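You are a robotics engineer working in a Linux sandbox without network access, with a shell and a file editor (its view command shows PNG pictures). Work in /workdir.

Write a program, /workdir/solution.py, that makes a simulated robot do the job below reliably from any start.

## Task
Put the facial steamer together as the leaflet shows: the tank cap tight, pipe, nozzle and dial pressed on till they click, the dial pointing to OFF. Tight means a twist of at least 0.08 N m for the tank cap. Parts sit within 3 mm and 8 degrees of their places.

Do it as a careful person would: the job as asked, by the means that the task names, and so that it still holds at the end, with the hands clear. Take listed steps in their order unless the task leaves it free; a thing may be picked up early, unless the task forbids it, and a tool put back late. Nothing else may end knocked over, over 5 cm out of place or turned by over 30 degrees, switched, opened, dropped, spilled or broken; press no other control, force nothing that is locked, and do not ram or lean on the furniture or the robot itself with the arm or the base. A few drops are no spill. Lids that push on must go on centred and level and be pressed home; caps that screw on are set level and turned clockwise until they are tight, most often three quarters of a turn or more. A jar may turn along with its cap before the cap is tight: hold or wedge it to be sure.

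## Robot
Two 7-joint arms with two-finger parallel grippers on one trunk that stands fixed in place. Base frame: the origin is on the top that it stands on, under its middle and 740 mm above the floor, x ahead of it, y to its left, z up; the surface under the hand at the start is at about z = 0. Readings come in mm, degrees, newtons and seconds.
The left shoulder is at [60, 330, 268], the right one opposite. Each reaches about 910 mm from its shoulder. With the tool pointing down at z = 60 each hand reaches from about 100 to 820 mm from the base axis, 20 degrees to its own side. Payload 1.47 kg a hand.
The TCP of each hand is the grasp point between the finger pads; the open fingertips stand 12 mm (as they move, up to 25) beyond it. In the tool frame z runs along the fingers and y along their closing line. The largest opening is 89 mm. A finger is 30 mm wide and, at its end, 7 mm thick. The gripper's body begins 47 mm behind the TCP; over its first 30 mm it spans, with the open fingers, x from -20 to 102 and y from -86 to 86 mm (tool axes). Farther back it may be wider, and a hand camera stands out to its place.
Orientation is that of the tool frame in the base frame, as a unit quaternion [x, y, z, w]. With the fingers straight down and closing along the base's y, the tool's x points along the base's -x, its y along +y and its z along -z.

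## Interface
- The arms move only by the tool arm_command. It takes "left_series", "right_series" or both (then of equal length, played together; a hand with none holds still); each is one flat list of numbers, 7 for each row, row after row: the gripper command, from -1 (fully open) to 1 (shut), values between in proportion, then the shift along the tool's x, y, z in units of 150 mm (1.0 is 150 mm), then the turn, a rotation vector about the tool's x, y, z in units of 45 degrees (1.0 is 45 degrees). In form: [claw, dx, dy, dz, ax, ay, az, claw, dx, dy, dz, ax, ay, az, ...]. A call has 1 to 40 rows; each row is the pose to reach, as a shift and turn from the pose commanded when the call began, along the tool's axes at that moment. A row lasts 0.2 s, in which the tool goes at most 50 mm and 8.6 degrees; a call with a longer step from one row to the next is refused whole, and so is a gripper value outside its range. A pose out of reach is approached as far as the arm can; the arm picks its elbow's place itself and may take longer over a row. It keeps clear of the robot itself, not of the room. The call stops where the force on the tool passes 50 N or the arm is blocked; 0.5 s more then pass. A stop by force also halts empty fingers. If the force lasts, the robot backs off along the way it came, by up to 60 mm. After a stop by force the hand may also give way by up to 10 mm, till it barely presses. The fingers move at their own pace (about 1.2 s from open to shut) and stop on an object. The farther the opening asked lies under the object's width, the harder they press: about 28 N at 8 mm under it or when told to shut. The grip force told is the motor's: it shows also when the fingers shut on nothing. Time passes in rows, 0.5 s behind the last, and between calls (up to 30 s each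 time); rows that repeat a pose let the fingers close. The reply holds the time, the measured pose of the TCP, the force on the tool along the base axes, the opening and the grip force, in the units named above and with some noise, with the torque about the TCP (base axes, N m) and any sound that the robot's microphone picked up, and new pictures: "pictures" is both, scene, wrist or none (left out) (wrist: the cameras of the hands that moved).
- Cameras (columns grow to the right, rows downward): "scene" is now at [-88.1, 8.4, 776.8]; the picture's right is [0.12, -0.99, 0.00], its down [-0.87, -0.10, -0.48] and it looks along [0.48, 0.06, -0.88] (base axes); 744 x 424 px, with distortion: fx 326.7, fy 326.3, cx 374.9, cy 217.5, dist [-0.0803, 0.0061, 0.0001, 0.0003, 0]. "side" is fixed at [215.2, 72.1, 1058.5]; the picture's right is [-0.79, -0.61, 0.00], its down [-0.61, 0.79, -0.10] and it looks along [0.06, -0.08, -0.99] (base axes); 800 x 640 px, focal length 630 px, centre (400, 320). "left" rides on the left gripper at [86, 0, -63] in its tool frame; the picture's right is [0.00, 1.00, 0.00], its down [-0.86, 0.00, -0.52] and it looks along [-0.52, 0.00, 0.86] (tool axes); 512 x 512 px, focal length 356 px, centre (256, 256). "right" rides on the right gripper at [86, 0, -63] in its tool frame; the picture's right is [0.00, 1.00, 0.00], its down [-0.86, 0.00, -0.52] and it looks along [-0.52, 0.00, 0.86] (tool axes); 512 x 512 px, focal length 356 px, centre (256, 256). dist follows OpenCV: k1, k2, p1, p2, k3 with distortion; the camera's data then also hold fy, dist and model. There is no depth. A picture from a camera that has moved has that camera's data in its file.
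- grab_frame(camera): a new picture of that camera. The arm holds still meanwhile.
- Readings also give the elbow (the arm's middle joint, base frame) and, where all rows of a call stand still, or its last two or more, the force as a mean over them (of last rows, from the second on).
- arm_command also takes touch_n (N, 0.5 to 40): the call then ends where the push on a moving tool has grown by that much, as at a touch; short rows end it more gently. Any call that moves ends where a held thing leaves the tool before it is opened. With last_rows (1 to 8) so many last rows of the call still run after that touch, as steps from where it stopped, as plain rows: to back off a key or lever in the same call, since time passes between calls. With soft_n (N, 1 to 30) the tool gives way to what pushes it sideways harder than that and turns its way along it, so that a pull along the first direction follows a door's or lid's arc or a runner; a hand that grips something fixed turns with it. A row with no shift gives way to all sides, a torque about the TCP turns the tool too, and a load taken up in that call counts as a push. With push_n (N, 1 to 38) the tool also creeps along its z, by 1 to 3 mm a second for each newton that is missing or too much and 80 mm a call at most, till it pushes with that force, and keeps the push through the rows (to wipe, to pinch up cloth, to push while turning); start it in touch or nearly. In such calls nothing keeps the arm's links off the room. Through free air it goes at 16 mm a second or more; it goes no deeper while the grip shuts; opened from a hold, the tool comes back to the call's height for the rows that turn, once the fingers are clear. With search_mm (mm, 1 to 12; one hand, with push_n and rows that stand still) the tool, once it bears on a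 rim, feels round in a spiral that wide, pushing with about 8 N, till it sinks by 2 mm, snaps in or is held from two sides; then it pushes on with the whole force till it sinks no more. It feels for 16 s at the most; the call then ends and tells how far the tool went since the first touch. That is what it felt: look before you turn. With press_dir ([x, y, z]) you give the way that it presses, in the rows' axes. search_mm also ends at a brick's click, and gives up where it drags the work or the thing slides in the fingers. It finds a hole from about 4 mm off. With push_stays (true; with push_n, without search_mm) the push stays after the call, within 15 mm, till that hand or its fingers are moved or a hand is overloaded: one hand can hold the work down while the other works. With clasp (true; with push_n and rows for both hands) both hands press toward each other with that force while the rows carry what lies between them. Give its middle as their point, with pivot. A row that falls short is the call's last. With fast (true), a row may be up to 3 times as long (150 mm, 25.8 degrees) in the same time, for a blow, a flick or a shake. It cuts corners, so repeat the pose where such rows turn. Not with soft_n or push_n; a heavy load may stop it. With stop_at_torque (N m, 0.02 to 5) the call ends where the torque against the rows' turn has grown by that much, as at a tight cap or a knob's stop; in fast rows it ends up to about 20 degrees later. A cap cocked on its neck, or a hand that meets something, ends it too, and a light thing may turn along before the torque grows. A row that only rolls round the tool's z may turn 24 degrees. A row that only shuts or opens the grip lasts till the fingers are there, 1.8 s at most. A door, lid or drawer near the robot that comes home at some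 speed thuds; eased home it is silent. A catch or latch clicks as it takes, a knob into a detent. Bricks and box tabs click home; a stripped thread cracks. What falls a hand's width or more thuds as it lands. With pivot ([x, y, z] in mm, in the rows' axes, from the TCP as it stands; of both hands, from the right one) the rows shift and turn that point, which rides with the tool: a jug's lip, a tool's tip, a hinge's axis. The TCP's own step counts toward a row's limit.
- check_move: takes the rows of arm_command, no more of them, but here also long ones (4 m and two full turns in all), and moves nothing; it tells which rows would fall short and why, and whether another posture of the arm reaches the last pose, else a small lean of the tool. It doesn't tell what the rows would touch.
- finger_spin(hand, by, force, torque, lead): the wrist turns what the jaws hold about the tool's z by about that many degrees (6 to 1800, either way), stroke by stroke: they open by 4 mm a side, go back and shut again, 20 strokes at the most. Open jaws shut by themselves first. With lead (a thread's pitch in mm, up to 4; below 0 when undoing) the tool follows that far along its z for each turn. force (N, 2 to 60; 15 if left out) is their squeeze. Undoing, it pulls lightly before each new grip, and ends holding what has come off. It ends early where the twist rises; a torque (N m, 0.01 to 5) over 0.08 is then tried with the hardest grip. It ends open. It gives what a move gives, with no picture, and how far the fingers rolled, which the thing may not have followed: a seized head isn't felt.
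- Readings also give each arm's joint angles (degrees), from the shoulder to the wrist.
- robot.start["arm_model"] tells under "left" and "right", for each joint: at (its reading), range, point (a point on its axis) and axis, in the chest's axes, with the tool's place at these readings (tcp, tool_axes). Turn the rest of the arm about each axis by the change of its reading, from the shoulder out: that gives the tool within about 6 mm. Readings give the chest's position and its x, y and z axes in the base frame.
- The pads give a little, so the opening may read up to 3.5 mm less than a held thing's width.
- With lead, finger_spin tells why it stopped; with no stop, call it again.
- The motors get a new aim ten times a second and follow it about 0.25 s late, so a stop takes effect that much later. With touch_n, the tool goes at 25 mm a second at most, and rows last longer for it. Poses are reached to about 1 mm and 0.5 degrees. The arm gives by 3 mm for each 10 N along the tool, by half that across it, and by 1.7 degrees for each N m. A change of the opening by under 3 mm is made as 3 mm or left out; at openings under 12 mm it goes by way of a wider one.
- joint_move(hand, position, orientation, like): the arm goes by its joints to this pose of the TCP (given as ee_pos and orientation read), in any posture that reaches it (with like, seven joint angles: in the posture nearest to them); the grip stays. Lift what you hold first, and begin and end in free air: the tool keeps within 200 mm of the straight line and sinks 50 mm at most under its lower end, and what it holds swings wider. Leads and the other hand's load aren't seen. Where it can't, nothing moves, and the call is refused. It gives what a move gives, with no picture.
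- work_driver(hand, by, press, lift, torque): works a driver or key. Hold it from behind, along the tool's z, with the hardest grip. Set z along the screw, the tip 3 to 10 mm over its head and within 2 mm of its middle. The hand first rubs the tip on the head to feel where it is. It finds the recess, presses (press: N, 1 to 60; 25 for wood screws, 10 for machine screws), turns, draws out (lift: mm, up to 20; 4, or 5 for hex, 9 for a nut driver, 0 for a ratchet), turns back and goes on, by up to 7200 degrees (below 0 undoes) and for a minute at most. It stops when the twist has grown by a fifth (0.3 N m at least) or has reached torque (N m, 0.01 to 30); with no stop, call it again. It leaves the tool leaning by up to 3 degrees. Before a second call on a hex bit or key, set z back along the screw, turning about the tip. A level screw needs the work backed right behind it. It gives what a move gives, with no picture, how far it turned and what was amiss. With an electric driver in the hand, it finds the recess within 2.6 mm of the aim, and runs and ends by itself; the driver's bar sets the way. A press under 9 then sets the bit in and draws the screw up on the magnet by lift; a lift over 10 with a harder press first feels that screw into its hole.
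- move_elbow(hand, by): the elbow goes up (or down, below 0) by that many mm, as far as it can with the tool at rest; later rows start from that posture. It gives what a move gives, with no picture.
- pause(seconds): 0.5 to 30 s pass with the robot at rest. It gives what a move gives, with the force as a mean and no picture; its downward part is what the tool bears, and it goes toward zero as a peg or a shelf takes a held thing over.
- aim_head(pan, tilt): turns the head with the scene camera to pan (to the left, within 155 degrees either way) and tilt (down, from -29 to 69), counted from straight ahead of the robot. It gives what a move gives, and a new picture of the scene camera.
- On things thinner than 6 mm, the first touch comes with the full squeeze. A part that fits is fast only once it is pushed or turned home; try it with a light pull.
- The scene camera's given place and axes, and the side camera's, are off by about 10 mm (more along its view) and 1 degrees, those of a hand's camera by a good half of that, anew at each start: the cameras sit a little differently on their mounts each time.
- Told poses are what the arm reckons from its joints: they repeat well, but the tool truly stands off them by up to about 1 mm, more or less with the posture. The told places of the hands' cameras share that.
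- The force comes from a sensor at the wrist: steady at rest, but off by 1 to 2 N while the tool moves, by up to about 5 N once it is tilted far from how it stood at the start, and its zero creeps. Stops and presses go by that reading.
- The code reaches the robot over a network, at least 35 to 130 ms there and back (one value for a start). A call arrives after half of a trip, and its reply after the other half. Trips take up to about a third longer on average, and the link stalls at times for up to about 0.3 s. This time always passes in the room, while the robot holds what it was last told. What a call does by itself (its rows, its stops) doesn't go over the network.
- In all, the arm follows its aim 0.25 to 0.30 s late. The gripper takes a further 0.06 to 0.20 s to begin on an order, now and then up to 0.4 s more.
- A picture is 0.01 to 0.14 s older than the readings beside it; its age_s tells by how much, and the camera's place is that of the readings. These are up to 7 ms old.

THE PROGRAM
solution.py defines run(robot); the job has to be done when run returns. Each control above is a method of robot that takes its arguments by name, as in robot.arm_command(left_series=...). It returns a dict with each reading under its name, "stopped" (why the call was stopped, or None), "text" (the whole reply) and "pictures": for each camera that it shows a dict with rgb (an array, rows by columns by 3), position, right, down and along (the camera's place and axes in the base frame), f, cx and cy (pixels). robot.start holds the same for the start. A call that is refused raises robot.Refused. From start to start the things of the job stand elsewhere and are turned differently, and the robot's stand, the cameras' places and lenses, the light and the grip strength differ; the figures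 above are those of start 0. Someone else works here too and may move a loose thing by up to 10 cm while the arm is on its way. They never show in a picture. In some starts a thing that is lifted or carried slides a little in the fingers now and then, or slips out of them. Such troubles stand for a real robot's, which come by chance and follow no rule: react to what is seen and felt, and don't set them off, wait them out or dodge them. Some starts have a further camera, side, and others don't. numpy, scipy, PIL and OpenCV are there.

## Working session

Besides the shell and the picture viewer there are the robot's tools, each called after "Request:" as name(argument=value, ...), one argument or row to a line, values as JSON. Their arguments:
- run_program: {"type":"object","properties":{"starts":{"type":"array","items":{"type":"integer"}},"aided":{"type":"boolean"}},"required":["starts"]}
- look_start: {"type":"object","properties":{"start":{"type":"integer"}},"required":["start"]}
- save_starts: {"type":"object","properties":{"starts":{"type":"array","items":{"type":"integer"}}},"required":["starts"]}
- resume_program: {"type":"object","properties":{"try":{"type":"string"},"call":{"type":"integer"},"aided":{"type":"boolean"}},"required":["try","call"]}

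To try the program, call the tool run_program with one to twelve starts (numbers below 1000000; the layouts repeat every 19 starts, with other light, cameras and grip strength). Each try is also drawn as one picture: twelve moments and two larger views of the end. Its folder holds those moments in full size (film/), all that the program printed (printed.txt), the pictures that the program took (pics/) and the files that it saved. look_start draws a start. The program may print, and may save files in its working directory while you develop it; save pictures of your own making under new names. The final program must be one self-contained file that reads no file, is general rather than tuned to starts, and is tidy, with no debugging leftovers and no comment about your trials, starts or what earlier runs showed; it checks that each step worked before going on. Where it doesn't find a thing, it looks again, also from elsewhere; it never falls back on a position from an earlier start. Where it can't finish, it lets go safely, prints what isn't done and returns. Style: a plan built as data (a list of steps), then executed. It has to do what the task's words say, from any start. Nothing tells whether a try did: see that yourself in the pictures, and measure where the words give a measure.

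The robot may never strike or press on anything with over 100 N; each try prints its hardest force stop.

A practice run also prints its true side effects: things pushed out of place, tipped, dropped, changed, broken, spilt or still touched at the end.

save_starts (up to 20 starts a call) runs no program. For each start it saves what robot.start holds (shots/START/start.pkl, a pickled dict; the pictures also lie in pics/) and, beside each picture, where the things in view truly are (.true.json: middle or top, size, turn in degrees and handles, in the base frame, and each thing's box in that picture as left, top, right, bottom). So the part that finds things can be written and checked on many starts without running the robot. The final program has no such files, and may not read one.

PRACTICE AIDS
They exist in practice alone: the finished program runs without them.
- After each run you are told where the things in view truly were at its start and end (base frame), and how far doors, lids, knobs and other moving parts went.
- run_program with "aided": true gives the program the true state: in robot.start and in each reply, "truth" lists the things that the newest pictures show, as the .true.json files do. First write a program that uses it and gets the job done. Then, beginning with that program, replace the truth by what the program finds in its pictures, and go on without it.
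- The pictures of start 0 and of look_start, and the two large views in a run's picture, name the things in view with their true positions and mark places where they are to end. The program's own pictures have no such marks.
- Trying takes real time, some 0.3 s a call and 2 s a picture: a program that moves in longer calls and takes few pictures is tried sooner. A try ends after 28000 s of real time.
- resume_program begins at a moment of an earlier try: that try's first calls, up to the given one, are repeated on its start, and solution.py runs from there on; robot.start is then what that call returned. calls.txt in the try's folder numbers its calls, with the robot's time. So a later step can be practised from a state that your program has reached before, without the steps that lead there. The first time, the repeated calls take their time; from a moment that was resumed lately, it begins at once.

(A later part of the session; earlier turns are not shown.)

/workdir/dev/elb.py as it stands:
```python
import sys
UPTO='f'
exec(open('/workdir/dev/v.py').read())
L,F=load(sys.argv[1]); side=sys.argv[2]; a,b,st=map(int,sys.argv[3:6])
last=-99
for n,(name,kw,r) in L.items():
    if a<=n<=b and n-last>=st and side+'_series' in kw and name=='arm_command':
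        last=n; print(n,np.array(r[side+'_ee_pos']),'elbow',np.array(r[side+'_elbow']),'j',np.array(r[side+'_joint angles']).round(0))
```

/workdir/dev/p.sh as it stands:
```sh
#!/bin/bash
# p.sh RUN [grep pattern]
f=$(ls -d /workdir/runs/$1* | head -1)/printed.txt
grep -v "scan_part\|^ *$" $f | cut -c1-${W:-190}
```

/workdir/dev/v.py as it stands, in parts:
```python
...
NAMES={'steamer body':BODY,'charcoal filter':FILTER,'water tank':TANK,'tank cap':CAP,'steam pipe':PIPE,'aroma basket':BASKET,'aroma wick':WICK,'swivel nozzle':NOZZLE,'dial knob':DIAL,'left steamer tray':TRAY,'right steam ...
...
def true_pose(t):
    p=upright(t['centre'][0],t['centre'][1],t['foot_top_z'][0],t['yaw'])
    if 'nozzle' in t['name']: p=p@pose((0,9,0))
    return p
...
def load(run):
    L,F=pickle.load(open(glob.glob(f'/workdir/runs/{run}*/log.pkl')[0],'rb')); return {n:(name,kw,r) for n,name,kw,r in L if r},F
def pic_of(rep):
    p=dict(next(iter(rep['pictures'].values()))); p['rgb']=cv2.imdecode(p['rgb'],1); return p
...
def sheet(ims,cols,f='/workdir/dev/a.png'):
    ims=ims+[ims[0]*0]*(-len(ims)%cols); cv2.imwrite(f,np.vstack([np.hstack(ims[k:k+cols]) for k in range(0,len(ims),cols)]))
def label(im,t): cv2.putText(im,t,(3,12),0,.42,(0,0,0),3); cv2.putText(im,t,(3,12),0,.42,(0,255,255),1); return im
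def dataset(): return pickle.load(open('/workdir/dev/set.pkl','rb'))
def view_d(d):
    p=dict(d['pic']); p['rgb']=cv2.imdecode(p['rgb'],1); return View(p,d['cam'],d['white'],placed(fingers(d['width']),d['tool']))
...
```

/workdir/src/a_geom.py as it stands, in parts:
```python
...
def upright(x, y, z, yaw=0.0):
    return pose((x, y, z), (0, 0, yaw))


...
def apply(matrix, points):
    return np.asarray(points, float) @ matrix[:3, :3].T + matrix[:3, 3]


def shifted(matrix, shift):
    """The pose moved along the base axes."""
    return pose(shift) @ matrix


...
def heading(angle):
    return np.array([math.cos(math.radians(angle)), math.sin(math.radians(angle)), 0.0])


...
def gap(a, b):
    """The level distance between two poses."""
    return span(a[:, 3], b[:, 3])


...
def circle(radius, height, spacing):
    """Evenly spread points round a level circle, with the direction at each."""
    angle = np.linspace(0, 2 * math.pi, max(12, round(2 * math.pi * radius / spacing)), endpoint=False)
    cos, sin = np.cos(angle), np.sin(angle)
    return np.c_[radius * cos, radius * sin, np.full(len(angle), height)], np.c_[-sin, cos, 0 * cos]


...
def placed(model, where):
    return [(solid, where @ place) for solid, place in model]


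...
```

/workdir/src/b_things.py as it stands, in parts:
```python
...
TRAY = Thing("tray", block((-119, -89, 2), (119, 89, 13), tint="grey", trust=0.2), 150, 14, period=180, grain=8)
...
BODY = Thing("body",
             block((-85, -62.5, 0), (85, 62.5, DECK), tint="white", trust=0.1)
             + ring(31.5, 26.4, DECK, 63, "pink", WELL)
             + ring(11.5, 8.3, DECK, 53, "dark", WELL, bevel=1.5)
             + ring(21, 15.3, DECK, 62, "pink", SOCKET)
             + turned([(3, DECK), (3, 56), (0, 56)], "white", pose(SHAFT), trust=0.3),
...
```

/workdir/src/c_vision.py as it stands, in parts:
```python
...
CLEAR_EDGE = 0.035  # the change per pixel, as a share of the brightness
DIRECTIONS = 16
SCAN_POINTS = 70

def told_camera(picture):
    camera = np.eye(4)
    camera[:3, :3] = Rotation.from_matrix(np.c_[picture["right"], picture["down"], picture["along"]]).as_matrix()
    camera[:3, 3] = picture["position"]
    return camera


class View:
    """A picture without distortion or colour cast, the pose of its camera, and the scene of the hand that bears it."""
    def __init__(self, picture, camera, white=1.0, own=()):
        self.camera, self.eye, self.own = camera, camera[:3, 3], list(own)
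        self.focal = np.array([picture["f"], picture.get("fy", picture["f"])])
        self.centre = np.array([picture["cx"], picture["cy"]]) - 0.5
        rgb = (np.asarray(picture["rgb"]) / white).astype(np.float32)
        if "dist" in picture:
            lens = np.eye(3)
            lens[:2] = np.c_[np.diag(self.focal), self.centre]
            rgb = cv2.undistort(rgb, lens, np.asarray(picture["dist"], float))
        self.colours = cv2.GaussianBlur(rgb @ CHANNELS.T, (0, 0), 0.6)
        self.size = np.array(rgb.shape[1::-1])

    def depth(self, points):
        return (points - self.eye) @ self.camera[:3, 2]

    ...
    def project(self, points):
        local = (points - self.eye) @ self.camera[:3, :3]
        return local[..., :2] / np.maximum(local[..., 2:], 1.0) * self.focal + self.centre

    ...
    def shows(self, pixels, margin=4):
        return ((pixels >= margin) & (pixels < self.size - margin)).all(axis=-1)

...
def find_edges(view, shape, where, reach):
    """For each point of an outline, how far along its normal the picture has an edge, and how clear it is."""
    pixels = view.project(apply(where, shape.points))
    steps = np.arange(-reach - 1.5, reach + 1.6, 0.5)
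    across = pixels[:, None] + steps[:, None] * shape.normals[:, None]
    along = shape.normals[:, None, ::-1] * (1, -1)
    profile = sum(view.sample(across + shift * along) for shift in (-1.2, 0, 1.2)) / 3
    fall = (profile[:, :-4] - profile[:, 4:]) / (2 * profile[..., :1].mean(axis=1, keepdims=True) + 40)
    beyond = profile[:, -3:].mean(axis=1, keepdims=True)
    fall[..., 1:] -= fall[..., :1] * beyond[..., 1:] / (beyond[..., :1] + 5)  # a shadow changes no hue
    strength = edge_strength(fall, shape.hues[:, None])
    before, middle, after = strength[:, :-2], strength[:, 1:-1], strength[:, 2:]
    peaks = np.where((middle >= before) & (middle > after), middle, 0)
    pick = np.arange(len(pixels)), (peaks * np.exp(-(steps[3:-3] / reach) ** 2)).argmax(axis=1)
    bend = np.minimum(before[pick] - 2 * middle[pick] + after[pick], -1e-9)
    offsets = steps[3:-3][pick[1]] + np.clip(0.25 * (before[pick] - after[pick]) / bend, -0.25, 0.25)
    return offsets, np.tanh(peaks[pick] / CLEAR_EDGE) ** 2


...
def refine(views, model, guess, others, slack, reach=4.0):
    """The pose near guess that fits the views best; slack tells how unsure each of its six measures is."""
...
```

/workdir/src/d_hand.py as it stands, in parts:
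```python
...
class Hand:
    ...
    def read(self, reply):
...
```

View /workdir/dev/a.png

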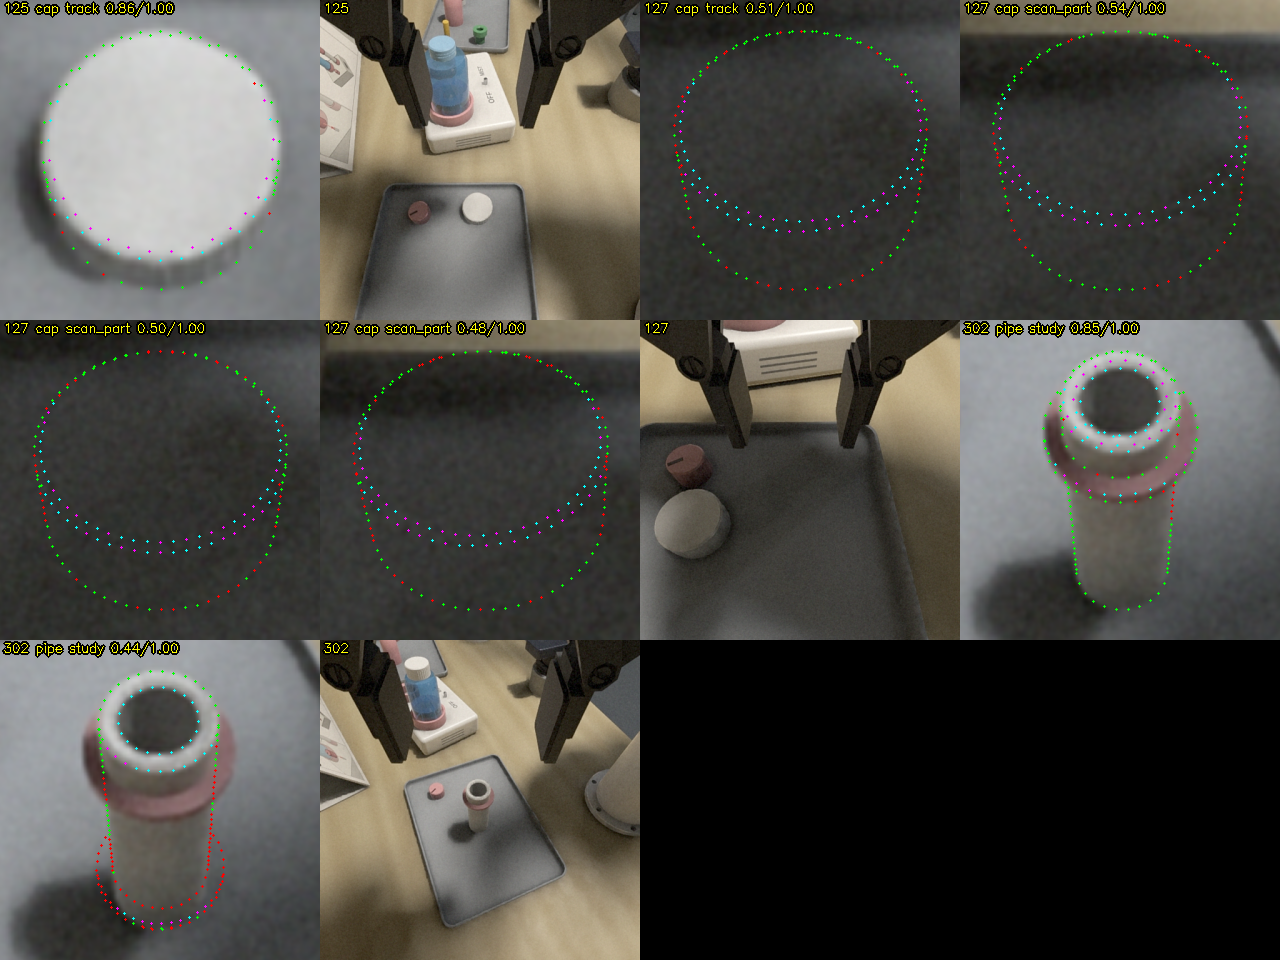

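```bash
cd /workdir && python - <<'E'
UPTO='f'
exec(open('/workdir/dev/v.py').read())
L,F=load('024_start11'); last=None
for n,(name,kw,r) in L.items():
    for t in r.get('truth') or []:
        if 'leaflet' in t['name']:
            k=(t['centre'],t['yaw'],t['tilt'])
            if k!=last: print(n,t); last=k
            seen=n
for n in range(1072,1079):
    name,kw,r=L[n]; print(n,name,r.get('t'),len(kw.get('right_series',[]))//7,[l[:400] for l in r['text'].split('\n') if not l.startswith(('left','right_','chest','head','t:'))])
import collections
for n,(name,kw,r) in L.items():
    for l in r['text'].split('\n'):
        if l.startswith(('heard','note')) or 'longer' in l or 'posture' in l and name!='check_move': print(n,l[:200])
print(r['text']); print(L[0][2]['arm_model']['right'])
E
```

```text
0 {'name': 'steamer leaflet', 'centre': [470.0, -279.0, 133.0], 'size': [420.0, 193.0, 265.0], 'yaw': -101.0, 'tilt': 0, 'foot_top_z': [0.0, 265.0]}
1074 {'name': 'steamer leaflet', 'centre': [300.0, -204.0, 162.0], 'size': [420.0, 193.0, 265.0], 'yaw': -90.0, 'tilt': 41, 'foot_top_z': [-2.0, 325.0]}
1078 {'name': 'steamer leaflet', 'centre': [441.0, -56.0, 218.0], 'size': [420.0, 193.0, 265.0], 'yaw': -11.0, 'tilt': 22, 'foot_top_z': [9.0, 426.0]}
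1079 {'name': 'steamer leaflet', 'centre': [442.0, -51.0, 222.0], 'size': [420.0, 193.0, 265.0], 'yaw': -6.0, 'tilt': 23, 'foot_top_z': [13.0, 431.0]}
1081 {'name': 'steamer leaflet', 'centre': [457.0, 10.0, 260.0], 'size': [420.0, 193.0, 265.0], 'yaw': 9.0, 'tilt': 32, 'foot_top_z': [41.0, 478.0]}
1082 {'name': 'steamer leaflet', 'centre': [458.0, 10.0, 260.0], 'size': [420.0, 193.0, 265.0], 'yaw': 9.0, 'tilt': 32, 'foot_top_z': [42.0, 478.0]}
1083 {'name': 'steamer leaflet', 'centre': [457.0, 10.0, 259.0], 'size': [420.0, 193.0, 265.0], 'yaw': 9.0, 'tilt': 32, 'foot_top_z': [41.0, 478.0]}
1086 {'name': 'steamer leaflet', 'centre': [455.0, 2.0, 258.0], 'size': [420.0, 193.0, 265.0], 'yaw': 10.0, 'tilt': 26, 'foot_top_z': [53.0, 462.0]}
1072 arm_command 2602.5 1 ["right joints allow a turn about the tool's z of: [130.0, -260.0]"]
1073 check_move None 7 ['every row is in reach']
1074 arm_command 2608.4 19 ["right joints allow a turn about the tool's z of: [20.0, -240.0]"]
1075 arm_command 2609.2 1 ["right joints allow a turn about the tool's z of: [20.0, -240.0]"]
1076 check_move None 7 ["right hand would fall short: row 6, 7 (row 6: the arm would meet the robot's body; short by 5.0 mm and 53.0 degrees; another posture of the arm reaches the last pose)"]
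1077 check_move None 6 ['every row is in reach']
1078 arm_command 2627.5 20 ["right joints allow a turn about the tool's z of: [100.0, -170.0]", 'stops so far: 1, the hardest at 64 N', 'stopped in row 15 (right hand): the force on the tool passed its limit at 64 N (the readings are from after the stop); the commanded pose is now the measured one']
t: 2642.0
left_ee_pos: [379.6, 345.6, 295.5]
left_orientation: [1.0, 0.023, 0.001, 0.002]
left_force: [-0.5, 0.1, 0.8]
left_ft_torque: [0.02, -0.05, 0.03]
left_width: 40.4
left_finger_force: 0.1
left_joint angles: [-7.3, -31.4, 3.4, 134.7, 2.0, 76.6, -2.2]
left_elbow: [-46.9, 313.0, 544.9]
right_ee_pos: [372.7, 73.6, 306.2]
right_orientation: [0.9, 0.435, 0.017, -0.005]
right_force: [-8.4, 0.7, 6.5]
right_ft_torque: [0.24, -0.13, -0.43]
right_width: 73.6
right_finger_force: 10.0
right_joint angles: [124.1, 34.5, -93.2, 97.2, 35.0, 84.0, -24.2]
right_elbow: [12.0, -164.9, 511.0]
right joints allow a turn about the tool's z of: [220.0, -170.0]
chest position: [0.2, 0.1, 268.0]
chest axes: [[1.0, -0.0001, 0.0002], [0.0001, 1.0, 0.0001], [-0.0002, -0.0001, 1.0]]
head pan, tilt: [0.0, 62.9]
stops so far: 2, the hardest at 73 N
stopped in row 3 (right hand): the force on the tool passed its limit at 73 N (the readings are from after the stop); the commanded pose is now the measured one
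{'at': [-88.71, -14.76, -0.1, 124.26, -0.08, 70.69, 91.2], 'range': [[-175.0, 175.0], [-116.0, 118.0], [-175.0, 175.0], [-3.0, 181.0], [-175.0, 175.0], [-95.0, 178.0], [-175.0, 175.0]], 'point': [[60.0, -330.0, 0.0], [60.0, -330.0, 0.0], [58.3, -255.4, 283.4], [59.4, -306.1, 296.7], [66.7, -654.8, 255.5], [66.7, -654.8, 255.5], [68.2, -730.5, 158.2]], 'axis': [[0.0, 0.0, 1.0], [0.9997, 0.0226, 0.0], [-0.0058, 0.2547, 0.967], [0.9998, 0.0208, 0.0005], [0.0198, -0.9424, -0.3338], [0.9998, 0.0213, -0.0008], [-0.0008, 0.0032, -1.0]], 'slides': [False, False, False, False, False, False, False], 'tcp': [68.1, -730.0, 8.4], 'tool_axes': [[-1.0, -0.0004, 0.0008], [-0.0003, 1.0, 0.0032], [-0.0008, 0.0032, -1.0]]}
```

```bash
cd /workdir && python - <<'E'
import json,glob
for k in range(19):
    T={}
    for f in glob.glob(f'shots/{k}/**/*.true.json',recursive=True):
        d=json.load(open(f)); d=d if isinstance(d,list) else d.get('things',d)
        for t in d: T[t['name']]=t
    b,l=T.get('steamer body'),T.get('steamer leaflet')
    tr=[(t['centre'][:2],t['yaw']) for n,t in T.items() if 'tray' in n]
    print(k,b and (b['centre'][:2],b['yaw']),l and (l['centre'],l['yaw'],l['size']),b and l and l['centre'][0]-b['centre'][0],tr,[ (n.split()[0],t['centre'][:2]) for n,t in T.items() if 'steamer' not in n and t['name'].split()[-1] not in('filter','tank','basket','wick','cap','pipe','nozzle','knob')][:2])
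E
python - <<'E'
UPTO='f'
exec(open('/workdir/dev/v.py').read())
L,F=load('024_start11'); ims=[]
for n in (301,305,308,330,413,416,492,1072):
    f=[f for f in F if f[0]>=n][0]; r=L[n][2]; p=pic_of(r); cam=told_camera(p); v=View(p,cam)
    im=np.clip(255*(p['rgb'][:,:,::-1]/255)**.7,0,255).astype(np.uint8).copy()
    W=upright(470,-279,0,-101)
    def line(a,b,c):
        q=apply(W,np.linspace(a,b,80)); q=q[v.depth(q)>30]
        for u in v.project(q): cv2.circle(im,tuple(int(x) for x in np.clip(u,-99,999)),1,c,-1)
    line((-210,-96,0),(210,-96,0),(0,0,255))
    for y,c in ((45,(0,255,0)),(96,(255,0,0))):
        line((-210,y,265),(210,y,265),c)
        for x in (-210,210): line((x,-96,0),(x,y,265),c)
    ims.append(label(cv2.resize(im,(380,380),interpolation=cv2.INTER_AREA),str(n)))
sheet(ims,4)
E
```

```text
0 ([299.0, 13.0], -78.0) ([590.0, -49.0, 133.0], -77.0, [420.0, 193.0, 265.0]) 291.0 [([293.0, -262.0], -95.0), ([305.0, 277.0], -90.0)] [('honey', [690.0, 375.0]), ('olive', [690.0, -430.0])]
1 ([180.0, -160.0], -90.0) ([488.0, -223.0, 133.0], -103.0, [420.0, 193.0, 265.0]) 308.0 [([205.0, 77.0], -90.0), ([210.0, -523.0], -84.0)] [('honey', [590.0, 175.0])]
2 ([299.0, 24.0], -91.0) ([608.0, -7.0, 133.0], -98.0, [420.0, 193.0, 265.0]) 309.0 [([305.0, 277.0], -90.0), ([323.0, -302.0], -76.0)] [('honey', [690.0, 375.0])]
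3 ([246.0, 41.0], -90.0) ([540.0, -33.0, 133.0], -85.0, [420.0, 193.0, 265.0]) 294.0 [([255.0, 327.0], -90.0), ([243.0, -279.0], -92.0)] [('honey', [640.0, 425.0])]
4 ([259.0, 73.0], -109.0) ([522.0, -5.0, 133.0], -105.0, [420.0, 193.0, 265.0]) 263.0 [([249.0, -253.0], -88.0), ([255.0, 327.0], -90.0)] [('olive', [640.0, -380.0])]
5 ([246.0, 73.0], -89.0) ([532.0, -8.0, 133.0], -84.0, [420.0, 193.0, 265.0]) 286.0 [([255.0, 327.0], -90.0), ([270.0, -272.0], -76.0)] [('olive', [640.0, -380.0]), ('honey', [640.0, 425.0])]
6 ([323.0, 16.0], -106.0) ([598.0, -49.0, 133.0], -90.0, [420.0, 193.0, 265.0]) 275.0 [([305.0, 277.0], -90.0), ([299.0, -281.0], -96.0)] []
7 ([259.0, 54.0], -112.0) ([545.0, -30.0, 133.0], -84.0, [420.0, 193.0, 265.0]) 286.0 [([255.0, 327.0], -90.0), ([243.0, -282.0], -94.0)] [('honey', [640.0, 425.0])]
8 ([260.0, 65.0], -100.0) ([547.0, 69.0, 133.0], -85.0, [420.0, 193.0, 265.0]) 287.0 [([267.0, -260.0], -79.0), ([260.0, 328.0], -90.0)] [('olive', [640.0, -380.0])]
9 ([207.0, -193.0], -73.0) ([481.0, -267.0, 133.0], -100.0, [420.0, 193.0, 265.0]) 274.0 [([205.0, 77.0], -90.0), ([204.0, -524.0], -93.0)] [('honey', [590.0, 175.0])]
10 ([214.0, -241.0], -90.0) ([490.0, -324.0, 133.0], -99.0, [420.0, 193.0, 265.0]) 276.0 [([205.0, 27.0], -90.0), ([211.0, -541.0], -85.0)] [('honey', [590.0, 125.0])]
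11 ([204.0, -244.0], -78.0) ([470.0, -279.0, 133.0], -101.0, [420.0, 193.0, 265.0]) 266.0 [([194.0, -522.0], -89.0), ([205.0, 27.0], -90.0)] [('honey', [590.0, 125.0])]
12 ([193.0, -178.0], -83.0) ([481.0, -194.0, 133.0], -96.0, [420.0, 193.0, 265.0]) 288.0 [([203.0, -494.0], -90.0), ([205.0, 77.0], -90.0)] [('honey', [590.0, 175.0])]
13 ([193.0, -203.0], -88.0) ([508.0, -239.0, 133.0], -86.0, [420.0, 193.0, 265.0]) 315.0 [([208.0, 77.0], -91.0), ([208.0, -521.0], -81.0)] [('honey', [590.0, 175.0])]
14 ([308.0, 23.0], -78.0) ([564.0, -81.0, 133.0], -91.0, [420.0, 193.0, 265.0]) 256.0 [([318.0, -286.0], -80.0), ([305.0, 277.0], -90.0)] [('honey', [690.0, 375.0]), ('olive', [690.0, -430.0])]
15 ([238.0, 81.0], -88.0) ([558.0, 21.0, 133.0], -105.0, [420.0, 193.0, 265.0]) 320.0 [([255.0, 327.0], -90.0), ([259.0, -259.0], -84.0)] [('honey', [640.0, 425.0])]
16 ([265.0, 82.0], -92.0) ([531.0, -4.0, 133.0], -77.0, [420.0, 193.0, 265.0]) 266.0 [([255.0, 327.0], -90.0), ([263.0, -268.0], -82.0)] []
17 ([266.0, 65.0], -86.0) ([531.0, 67.0, 133.0], -76.0, [420.0, 193.0, 265.0]) 265.0 [([247.0, -254.0], -92.0), ([255.0, 327.0], -90.0)] [('olive', [640.0, -380.0])]
18 ([205.0, -201.0], -81.0) ([497.0, -242.0, 133.0], -89.0, [420.0, 193.0, 265.0]) 292.0 [([231.0, -513.0], -71.0), ([205.0, 77.0], -90.0)] [('honey', [590.0, 175.0])]
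```

View /workdir/dev/a.png

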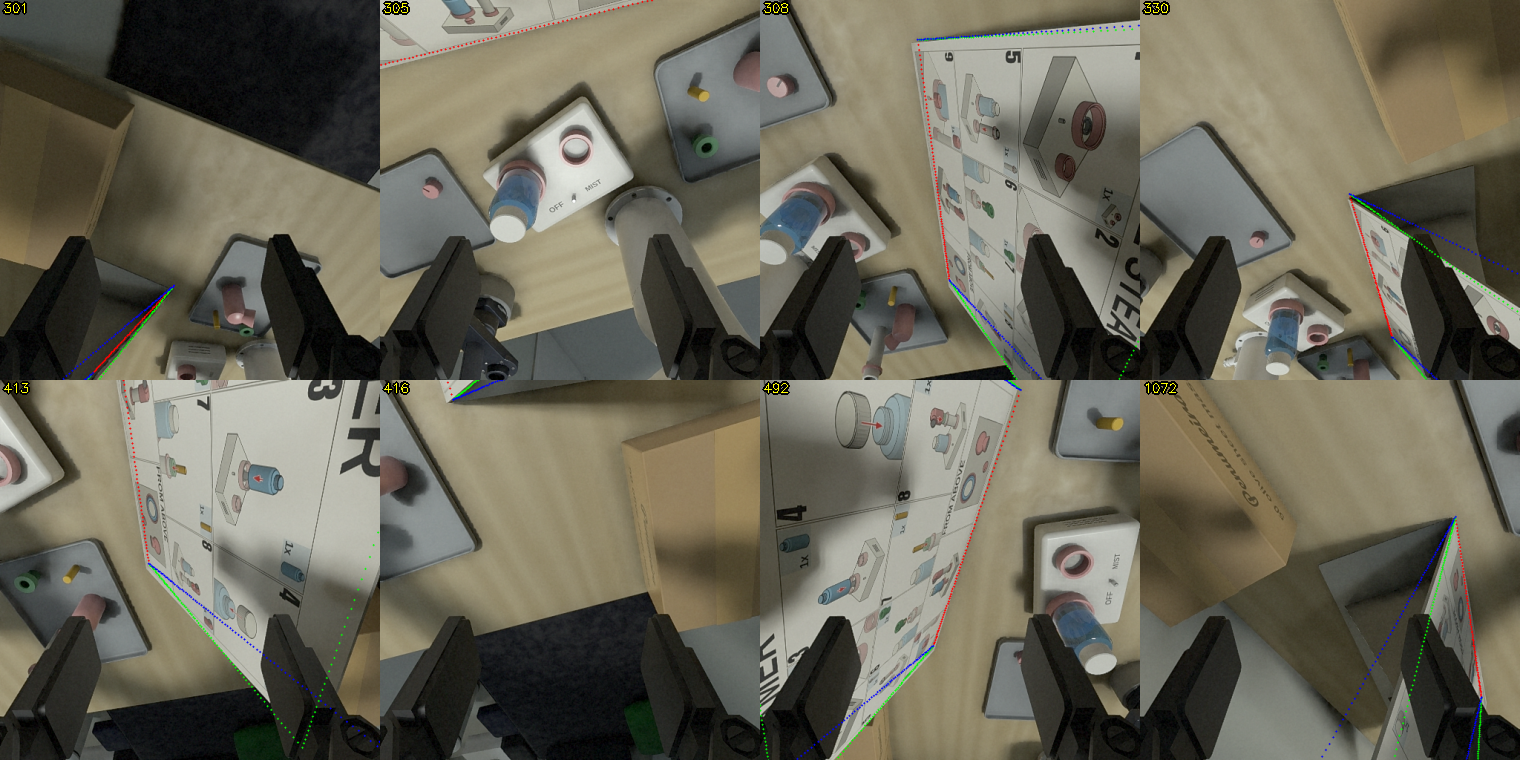

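```bash
cd /workdir && cat dev/mkset.py; sed -n 1,30p dev/t7.py; python - <<'E'
UPTO='f'
exec(open('/workdir/dev/v.py').read())
D=dataset(); print(D[0].keys()); 
import collections
rows=collections.defaultdict(list)
for d in D[::6]:
    v=view_d(d); c=v.colours; hp=np.abs(c-cv2.GaussianBlur(c,(0,0),1.5)); l=c[...,0]
    out=[]
    for lo,hi in((5,25),(25,60),(60,120),(120,250)):
        m=(l>lo)&(l<hi); out.append(np.median(hp[m],axis=0) if m.sum()>500 else np.full(3,np.nan))
    rows[d['run'],d['side']].append(np.r_[np.concatenate(out),np.median(hp.reshape(-1,3),axis=0)])
np.set_printoptions(precision=2)
for k,r in rows.items(): print(k,np.nanmedian(r,axis=0))
E
```

```text
# collects (picture, calibrated camera, white, truth) from the old-format logs
UPTO='c'; exec(open('/workdir/dev/v.py').read())
out=[]
for run in sorted(glob.glob('/workdir/runs/021_*'))+sorted(glob.glob('/workdir/runs/023_*')):
    L,F=pickle.load(open(f'{run}/log.pkl','rb')); L={n:(name,kw,r) for n,name,kw,r in L if r}
    mount={}; white={}; fits={}
    for f in F:
        n,name,who,cam,sol,guess,oth,slack,reach,axes,res,sup,shown,truth=f
        rep=L[n][2]
        if not rep['pictures'] or 'scene' in rep['pictures']: continue
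        side=next(iter(rep['pictures'])); W=told_camera(rep['pictures'][side]); W[:3,3]=rep[side+'_ee_pos']
        if 'shot_of_body' in who:
            if sup>.62 and side not in white:
                v=view_of(L,n,cam); c=np.linalg.solve(CHANNELS,v.colour(apply(res,patch((0,0),55,5)+UP*DECK))); white[side]=c/c.mean()
        else: mount[side]=inverse(W)@cam; fits.setdefault(n,[]).append((name,who,res,sup,shown))
    first=min(fits,default=1e9); truth={}
    for n,(name,kw,rep) in sorted(L.items()):
        for t in rep.get('truth') or []: truth[t['name']]=t
        if n>=first and rep.get('pictures') and 'scene' not in rep['pictures']:
            side=next(iter(rep['pictures'])); W=told_camera(rep['pictures'][side]); W[:3,3]=rep[side+'_ee_pos']
            out.append(dict(run=run.split('/')[-1],n=n,side=side,pic=rep['pictures'][side],cam=W@mount[side],white=white[side],tool=tool_of(rep,side),width=rep[side+'_width'],truth=dict(truth),inview=[t['name'] for t in rep.get('truth') or []],fits=fits.get(n,[])))
pickle.dump(out,open('/workdir/dev/set.pkl','wb')); print(len(out))
exec(open('/workdir/dev/v.py').read())
import re,collections
rows=[]
for run in sorted(glob.glob('/workdir/runs/021_*'))+sorted(glob.glob('/workdir/runs/023_*')):
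    L,F=pickle.load(open(f'{run}/log.pkl','rb')); last=None
    for n,name,kw,r in L:
        if r is None: continue
        if name=='check_move':
            side=next(k[:-7] for k in kw if k.endswith('_series')); ser=np.array(kw[side+'_series']).reshape(-1,7)
            T0=tool_of(last,side); P=[T0@pose(s[1:4]*150,s[4:]*45) for s in ser]
            m=re.search(r'row (\d+): ([^;)]*)',r['text'])
            S=np.array([60,330 if side=='left' else -330,268.])
            def d(T):
                v=T[:3,3]-247*T[:3,2]-S; a=v@T[:3,2]; return math.hypot(a,math.sqrt(max(v@v-a*a,0))-76)
            if m: T=P[int(m[1])-1]; rows.append((m[2][:60],d(T),np.linalg.norm(T[:2,3]-S[:2]),T[2,3],run[-11:],n))
            else: T=min(P,key=d); rows.append(('ok',d(T),np.linalg.norm(T[:2,3]-S[:2]),T[2,3],run[-11:],n))
        elif 'left_ee_pos' in r: last=r
g=collections.defaultdict(list)
for r in rows: g[r[0]].append(r[1:4])
for k,a in g.items(): a=np.array(a); print(k,len(a),'d',np.percentile(a[:,0],[0,5,25,50,95,100]),'r',np.percentile(a[:,1],[0,50,100]),'z',np.percentile(a[:,2],[0,50,100]))
print(sorted([(round(r[1]),round(r[2]),round(r[3]),r[4]) for r in rows if r[0]=='ok'])[:25])
for s in range(19):
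    T=json.load(open(glob.glob(f'/workdir/shots/{s}/pics/*scene.true.json')[0])) if glob.glob(f'/workdir/shots/{s}/pics/*scene.true.json') else None
    al={}
    for f in glob.glob(f'/workdir/shots/{s}/**/*.true.json',recursive=True):
        t=json.load(open(f)); t=t if isinstance(t,list) else t.get('things',t)
        for x in t: al[x['name']]=x
    print(s,' '.join('%s(%d,%d,%d)'%(k.split()[-1] if 'tray' not in k else k[0]+'T',v['centre'][0],v['centre'][1],v['yaw']) for k,v in al.items() if any(w in k for w in('tray','body','tank','dial','leaf'))), 'other:',[k for k in al if k not in NAMES and 'leaf' not in k])
dict_keys(['run', 'n', 'side', 'pic', 'cam', 'white', 'tool', 'width', 'truth', 'inview', 'fits'])
('021_start0', 'right') [0.87 0.87 0.54 0.94 0.88 0.56 0.8  0.88 0.55 0.85 0.89 0.54 0.84 0.88 0.55]
('021_start0', 'left') [1.07 1.03 0.66 1.   1.04 0.65 1.08 1.07 0.7  0.98 1.08 0.68 1.03 1.05 0.67]
('021_start1', 'right') [0.73 0.49 0.34 0.58 0.51 0.37 0.61 0.54 0.38 0.54 0.52 0.34 0.59 0.52 0.36]
('021_start10', 'right') [0.53 0.47 0.32 0.49 0.49 0.34 0.45 0.49 0.33 0.57 0.5  0.35 0.49 0.49 0.33]
('021_start13', 'right') [0.45 0.41 0.27 0.41 0.42 0.28 0.36 0.41 0.27 0.46 0.42 0.28 0.39 0.42 0.27]
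('021_start14', 'left') [0.39 0.34 0.26 0.33 0.35 0.25 0.33 0.35 0.25 0.47 0.38 0.27 0.35 0.35 0.25]
('021_start14', 'right') [0.57 0.5  0.34 0.65 0.51 0.4  0.55 0.52 0.37 0.53 0.52 0.35 0.57 0.51 0.36]
('021_start16', 'left') [0.49 0.38 0.27 0.35 0.39 0.25 0.38 0.39 0.26 0.35 0.39 0.23 0.38 0.39 0.26]
('021_start16', 'right') [0.94 0.89 0.56 0.96 0.9  0.58 0.86 0.91 0.59 0.75 0.9  0.55 0.85 0.9  0.57]
('021_start2', 'left') [0.66 0.54 0.36 0.6  0.55 0.38 0.5  0.55 0.36 0.51 0.54 0.35 0.54 0.55 0.36]
('021_start2', 'right') [0.42 0.35 0.26 0.34 0.36 0.26 0.38 0.38 0.28 0.38 0.38 0.28 0.38 0.37 0.27]
('021_start4', 'left') [0.7  0.59 0.41 0.58 0.59 0.4  0.56 0.59 0.41 0.73 0.61 0.43 0.58 0.59 0.4 ]
('021_start4', 'right') [0.64 0.56 0.39 0.61 0.58 0.39 0.52 0.57 0.38 0.6  0.58 0.39 0.56 0.57 0.38]
('021_start5', 'left') [1.06 1.01 0.67 1.02 1.02 0.68 0.97 1.02 0.69 1.13 1.07 0.7  1.01 1.02 0.68]
('021_start5', 'right') [0.44 0.35 0.26 0.38 0.36 0.26 0.31 0.35 0.23 0.38 0.35 0.25 0.35 0.35 0.25]
('021_start6', 'left') [0.62 0.62 0.42 0.6  0.63 0.43 0.56 0.63 0.42 0.58 0.62 0.41 0.58 0.63 0.42]
('023_start11', 'right') [0.77 0.67 0.43 0.74 0.69 0.46 0.61 0.67 0.43 0.98 0.72 0.51 0.68 0.68 0.44]
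('023_start12', 'right') [0.65 0.52 0.36 0.57 0.54 0.36 0.52 0.53 0.36 0.52 0.54 0.35 0.54 0.53 0.36]
('023_start15', 'right') [0.39 0.38 0.25 0.6  0.38 0.31 0.41 0.39 0.27 0.38 0.38 0.25 0.39 0.38 0.26]
('023_start15', 'left') [0.72 0.58 0.4  0.58 0.6  0.4  0.63 0.62 0.42 0.59 0.61 0.39 0.62 0.61 0.4 ]
('023_start18', 'right') [0.94 0.83 0.53 0.82 0.84 0.53 0.76 0.83 0.53 0.74 0.84 0.52 0.79 0.83 0.53]
('023_start7', 'right') [0.71 0.57 0.4  0.7  0.59 0.43 0.51 0.58 0.38 1.05 0.63 0.44 0.56 0.58 0.39]
('023_start7', 'left') [0.55 0.49 0.34 0.5  0.5  0.35 0.44 0.5  0.33 0.68 0.51 0.36 0.47 0.49 0.33]
('023_start8', 'left') [0.65 0.65 0.44 0.66 0.65 0.45 0.6  0.67 0.44 0.59 0.68 0.45 0.62 0.66 0.44]
('023_start8', 'right') [0.61 0.49 0.36 0.69 0.51 0.39 0.44 0.49 0.33 0.56 0.55 0.37 0.5  0.49 0.35]
```

```bash
cd /workdir && python - <<'E'
def sub(f,a,b):
    s=open(f).read(); assert s.count(a)==1,(f,a); open(f,'w').write(s.replace(a,b))
C='src/c_vision.py'
sub(C,"""        self.size = np.array(rgb.shape[1::-1])
""","""        self.size = np.array(rgb.shape[1::-1])
        red = self.colours[..., 1]
        self.noise = float(np.median(np.abs(red - cv2.GaussianBlur(red, (0, 0), 1.5))))
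""")
sub(C,"""    fall = (profile[:, :-4] - profile[:, 4:]) / (2 * profile[..., :1].mean(axis=1, keepdims=True) + 40)
""","""    light = np.maximum(profile[..., :1].mean(axis=1, keepdims=True) + 20, NOISE_FLOOR * view.noise)
    fall = (profile[:, :-4] - profile[:, 4:]) / (2 * light)
""")
sub(C,"DIRECTIONS = 16\n","NOISE_FLOOR = 110   # the least brightness that counts, in units of the picture's noise\nDIRECTIONS = 16\n")
E
cat > dev/t10.py <<'E'
UPTO='f'
exec(open('/workdir/dev/v.py').read())
import collections
D=dataset(); rng=np.random.default_rng(0); R=collections.defaultdict(list); VAR=(0,80,110,150)
for d in D[int(sys.argv[1])::6]:
    v=view_d(d); T={NAMES[n]:t for n,t in d['truth'].items() if n in NAMES and n in d['inview'] and NAMES[n] is not TRAY}
    scene=[i for p,t in T.items() if t['tilt']<3 for i in placed(p.model,true_pose(t))]
    trays=[true_pose(t) for n,t in d['truth'].items() if 'tray' in n]
    for p,t in T.items():
        if t['tilt']>2 or (t['foot_top_z'][0]>5): continue
        g=true_pose(t); sl=(2,2,.2,0,0,2) if p is BODY else (5,5,0,0,0,20 if p.period else 0)
        if not v.shows(v.project(g[:3,3])): continue
        tests=[('true',g)]
        for k in range(20):
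            q=shifted(g,heading(rng.uniform(0,360))*rng.uniform(30,80))
            if v.shows(v.project(q[:3,3]),30) and all(gap(q,true_pose(u))>p.radius+o.radius for o,u in T.items() if not(o is p is BODY)): tests.append(('false',q)); break
        for kind,q in tests:
            out=[]
            for NOISE_FLOOR in VAR:
                r=refine([v],p.model,q,scene,sl,6 if p is BODY else 4); out.append((r.support,gap(r.pose,q)))
            if r.shown>.55: R[p.name,kind].append(out)
np.set_printoptions(precision=2)
for k in sorted(R):
    a=np.array(R[k]); print(k,len(a),*(np.percentile(a[:,j,0],[0,5,50] if k[1]=='true' else [50,90,100]) for j in range(len(VAR))),a[:,:,1].mean(axis=0) if k[1]=='true' else '')
E
time (python dev/t10.py 0 > dev/s1.txt & python dev/t10.py 3 > dev/s2.txt; wait); cat dev/s1.txt dev/s2.txt
```

```text
('basket', 'false') 27 [0.12 0.28 0.37] [0.12 0.23 0.37] [0.1  0.21 0.37] [0.07 0.19 0.37] 
('basket', 'true') 33 [0.65 0.79 0.93] [0.65 0.78 0.93] [0.65 0.74 0.91] [0.64 0.67 0.88] [0.76 0.76 0.76 0.76]
('body', 'false') 13 [0.09 0.14 0.17] [0.09 0.14 0.17] [0.09 0.13 0.15] [0.09 0.12 0.15] 
('body', 'true') 32 [0.79 0.8  0.85] [0.79 0.8  0.85] [0.79 0.79 0.84] [0.74 0.77 0.82] [0.75 0.75 0.75 0.75]
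('cap', 'false') 27 [0.15 0.28 0.44] [0.15 0.25 0.43] [0.15 0.23 0.42] [0.13 0.22 0.38] 
('cap', 'true') 35 [0.71 0.73 0.84] [0.71 0.73 0.84] [0.7  0.73 0.83] [0.64 0.71 0.82] [0.61 0.61 0.61 0.61]
('dial', 'false') 47 [0.06 0.15 0.21] [0.06 0.12 0.18] [0.06 0.11 0.19] [0.04 0.09 0.14] 
('dial', 'true') 44 [0.76 0.85 0.94] [0.76 0.85 0.94] [0.75 0.81 0.93] [0.72 0.75 0.9 ] [0.54 0.53 0.53 0.53]
('filter', 'false') 11 [0.15 0.31 0.33] [0.15 0.24 0.33] [0.11 0.24 0.33] [0.08 0.24 0.33] 
('filter', 'true') 13 [0.83 0.83 0.94] [0.83 0.83 0.92] [0.8  0.81 0.92] [0.69 0.77 0.91] [0.6  0.61 0.61 0.61]
('nozzle', 'false') 36 [0.05 0.15 0.18] [0.05 0.13 0.17] [0.05 0.11 0.15] [0.04 0.09 0.15] 
('nozzle', 'true') 39 [0.76 0.85 0.92] [0.76 0.85 0.92] [0.76 0.85 0.92] [0.76 0.85 0.9 ] [0.8 0.8 0.8 0.8]
('pipe', 'false') 13 [0.12 0.23 0.38] [0.12 0.22 0.34] [0.11 0.2  0.34] [0.1  0.18 0.28] 
('pipe', 'true') 13 [0.65 0.74 0.88] [0.65 0.73 0.88] [0.65 0.72 0.88] [0.64 0.67 0.88] [0.73 0.73 0.74 0.74]
('tank', 'false') 18 [0.05 0.12 0.17] [0.05 0.12 0.17] [0.05 0.12 0.17] [0.04 0.11 0.16] 
('tank', 'true') 24 [0.62 0.63 0.77] [0.62 0.63 0.76] [0.62 0.63 0.76] [0.58 0.61 0.74] [0.64 0.64 0.64 0.64]
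('wick', 'false') 40 [0.06 0.25 0.33] [0.05 0.25 0.33] [0.04 0.2  0.33] [0.03 0.18 0.33] 
('wick', 'true') 36 [0.64 0.87 0.98] [0.64 0.87 0.98] [0.64 0.87 0.98] [0.64 0.87 0.98] [0.79 0.79 0.79 0.79]
('basket', 'false') 24 [0.09 0.21 0.25] [0.08 0.19 0.25] [0.08 0.17 0.25] [0.07 0.16 0.25] 
('basket', 'true') 30 [0.68 0.73 0.93] [0.67 0.71 0.93] [0.62 0.69 0.92] [0.59 0.63 0.89] [1.04 1.01 0.9  0.89]
('body', 'false') 25 [0.1  0.16 0.17] [0.1  0.15 0.17] [0.1  0.14 0.16] [0.09 0.13 0.14] 
('body', 'true') 56 [0.76 0.81 0.86] [0.76 0.81 0.86] [0.76 0.8  0.86] [0.73 0.79 0.85] [0.67 0.67 0.67 0.67]
('cap', 'false') 33 [0.24 0.36 0.49] [0.24 0.32 0.43] [0.19 0.33 0.43] [0.18 0.3  0.43] 
('cap', 'true') 34 [0.66 0.72 0.83] [0.66 0.72 0.83] [0.66 0.72 0.82] [0.66 0.72 0.82] [0.52 0.52 0.53 0.53]
('dial', 'false') 47 [0.06 0.13 0.3 ] [0.06 0.12 0.27] [0.06 0.1  0.23] [0.05 0.09 0.17] 
('dial', 'true') 47 [0.84 0.85 0.93] [0.8  0.85 0.93] [0.72 0.83 0.92] [0.62 0.76 0.9 ] [0.5 0.5 0.5 0.5]
('filter', 'false') 11 [0.07 0.3  0.33] [0.07 0.3  0.32] [0.07 0.24 0.28] [0.06 0.19 0.32] 
('filter', 'true') 11 [0.87 0.91 0.97] [0.87 0.9  0.97] [0.86 0.89 0.96] [0.85 0.86 0.95] [0.56 0.55 0.55 0.55]
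('nozzle', 'false') 39 [0.07 0.14 0.21] [0.07 0.13 0.19] [0.07 0.12 0.18] [0.05 0.1  0.19] 
('nozzle', 'true') 41 [0.77 0.88 0.94] [0.77 0.88 0.94] [0.78 0.87 0.94] [0.76 0.83 0.93] [0.82 0.82 0.82 0.83]
('pipe', 'false') 19 [0.13 0.18 0.28] [0.13 0.19 0.28] [0.12 0.18 0.28] [0.11 0.16 0.26] 
('pipe', 'true') 19 [0.76 0.77 0.86] [0.76 0.77 0.86] [0.75 0.77 0.85] [0.74 0.75 0.84] [0.79 0.79 0.79 0.79]
('tank', 'false') 20 [0.07 0.13 0.2 ] [0.06 0.1  0.2 ] [0.05 0.1  0.18] [0.05 0.09 0.16] 
('tank', 'true') 20 [0.54 0.64 0.76] [0.54 0.64 0.76] [0.54 0.59 0.74] [0.5  0.56 0.73] [0.6  0.6  0.6  0.59]
('wick', 'false') 37 [0.05 0.21 0.25] [0.05 0.19 0.22] [0.05 0.17 0.22] [0.04 0.14 0.19] 
('wick', 'true') 43 [0.78 0.88 0.98] [0.78 0.88 0.98] [0.78 0.88 0.98] [0.78 0.87 0.97] [0.89 0.89 0.89 0.89]
real	2m21.144s
user	4m30.554s
sys	0m0.885s
```

```bash
cd /workdir && W=260 dev/p.sh 024_start0 | grep -v "^      fit" | grep -B12 -A8 "^379 " ; python dev/elb.py 024_start0 left 360 394 1;  python dev/elb.py 024_start0 right 280 394 3
```

```text
365 t648 l set_on>take>hunt>overlook>fly>move [481.1 -63.5 294.6] yaw-223 j7 16 F[-0.3  0.9  0.3] T[-0.11, -0.05, 0.01] w70.1  
366 LOOK l set_on>take>hunt>overlook>look [481.1 -63.2 294.7]
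368 t661 l set_on>take>hunt>overlook>fly>move [205.6 -91.8 295.7] yaw-251 j7 -15 F[-0.2  0.9  0.1] T[-0.1, -0.03, 0.01] w70.1  
369 LOOK l set_on>take>hunt>overlook>look [206.2 -92.1 295.9]
370 t672 l set_on>take>hunt>study>overlook>hands_for>use>park>move [206.1 -92.  294.8] yaw-251 j7 -15 F[0.  1.  0.1] T[-0.12, 0.0, 0.01] w70.1  
371 t677 l set_on>take>hunt>study>overlook>hands_for>use>park>move [369.1 413.3 294.9] yaw-165 j7 -11 F[-0.1  1.   0.1] T[-0.12, -0.01, 0.02] w40.0  
372 pause {'seconds': 0.5}
373 pause {'seconds': 0.5}
374 pause {'seconds': 0.5}
375 pause {'seconds': 0.5}
376 pause {'seconds': 0.5}
377 pause {'seconds': 0.5}
379 t687 l set_on>take>hunt>overlook>fly>move [483.  675.1 291.1] yaw-142 j7 1 F[-0.7  0.8 -0.4] T[-0.1, -0.09, 0.03] w70.1  ['stops so far: 1, the hardest at 62 N', 'stopped in row 11 (left hand): the force on the tool passed its limit at 62 N (the readings a
!! TROUBLE the left hand was stopped on its way
Trying to click the pipe into its socket: the left hand was stopped on its way.
380 pause {'seconds': 3}
== step 5.0 set_on pipe (call 380, cpu 128)
      truth [302.0, 277.0, 54.0] -101.0 0 [4.0, 104.0]
382 t692 l set_on>take>hunt>overlook>fly>move [506.3 674.3 291.9] yaw-139 j7 6 F[-1.   0.5 -0.8] T[-0.05, -0.14, 0.01] w70.1  ['stops so far: 2, the hardest at 77 N', 'stopped in row 3 (left hand): the force on the tool passed its limit at 77 N (the readings a
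!! TROUBLE the left hand was stopped on its way
Trying to click the pipe into its socket: the left hand was stopped on its way.
361 [237.4 561.1 294.9] elbow [ 16.  196.  529.9] j [-68. -38.  11. 138.   7.  79.  -8.]
362 [237.6 560.8 294.9] elbow [ 16.  196.  529.9] j [-68. -38.  11. 138.   7.  79.  -8.]
364 [536.6 147.3 293.9] elbow [154.9 337.1 550. ] j [-32.  11.  58.  98. -10.  76.   7.]
365 [481.1 -63.5 294.6] elbow [233.1 281.1 505.2] j [  2.  31.  59.  79. -26.  85.  16.]
366 [481.1 -63.2 294.7] elbow [232.9 281.1 506. ] j [  1.  31.  59.  79. -26.  85.  16.]
368 [205.6 -91.8 295.7] elbow [-12.9 276.  551.9] j [ -4. -19.  66. 112.  18.  76. -15.]
369 [206.2 -92.1 295.9] elbow [-11.8 276.1 551.9] j [ -4. -19.  66. 112.  18.  76. -15.]
370 [206.1 -92.  294.8] elbow [-11.8 276.1 551.9] j [ -4. -19.  66. 112.  18.  76. -15.]
371 [369.1 413.3 294.9] elbow [-21.9 240.  540. ] j [-39. -34.  19. 134.  10.  78. -11.]
379 [483.  675.1 291.1] elbow [141.9 409.  543.1] j [-49.  12.  12.  92.  -3.  75.   1.]
382 [506.3 674.3 291.9] elbow [151. 413. 539.] j [-47.  14.  12.  90.  -5.  73.   6.]
385 [517.9 670.8 288.9] elbow [153.  409.1 539.8] j [-45.  14.  11.  91.  -6.  70.  12.]
388 [532.8 664.9 283.9] elbow [161.1 407.  536.7] j [-41.  15.   9.  90.  -9.  69.  25.]
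391 [546.8 663.5 281.7] elbow [170.9 407.1 533. ] j [-38.  17.   7.  89. -11.  68.  37.]
393 [547.7 661.6 295. ] elbow [172.  408.1 533.1] j [-38.  17.   8.  86. -10.  71.  36.]
394 [368.8 413.3 296.2] elbow [-32. 267. 544.] j [-29. -32.  11. 134.   6.  77.  -6.]
280 [ 325.8 -349.    73.8] elbow [ 117.1 -347.   559.8] j [ 16.   2. -38. 146.  25.  66.  21.]
283 [376.3 177.5 235.5] elbow [ 146.  -225.3  533.1] j [ 53.  17.  -7. 101.  45.  59.  84.]
286 [307.  267.5  78. ] elbow [ 168.  -145.   475.1] j [ 59.  36.   1. 100.  55.  38.  78.]
289 [313.7 257.1  74.7] elbow [ 171.  -149.   477.1] j [ 58.  35.   2. 101.  56.  38.  76.]
292 [ 375.2 -387.8  295.1] elbow [ -51. -405.  534.] j [ 24. -36. -26. 134. -15.  79.  15.]
```

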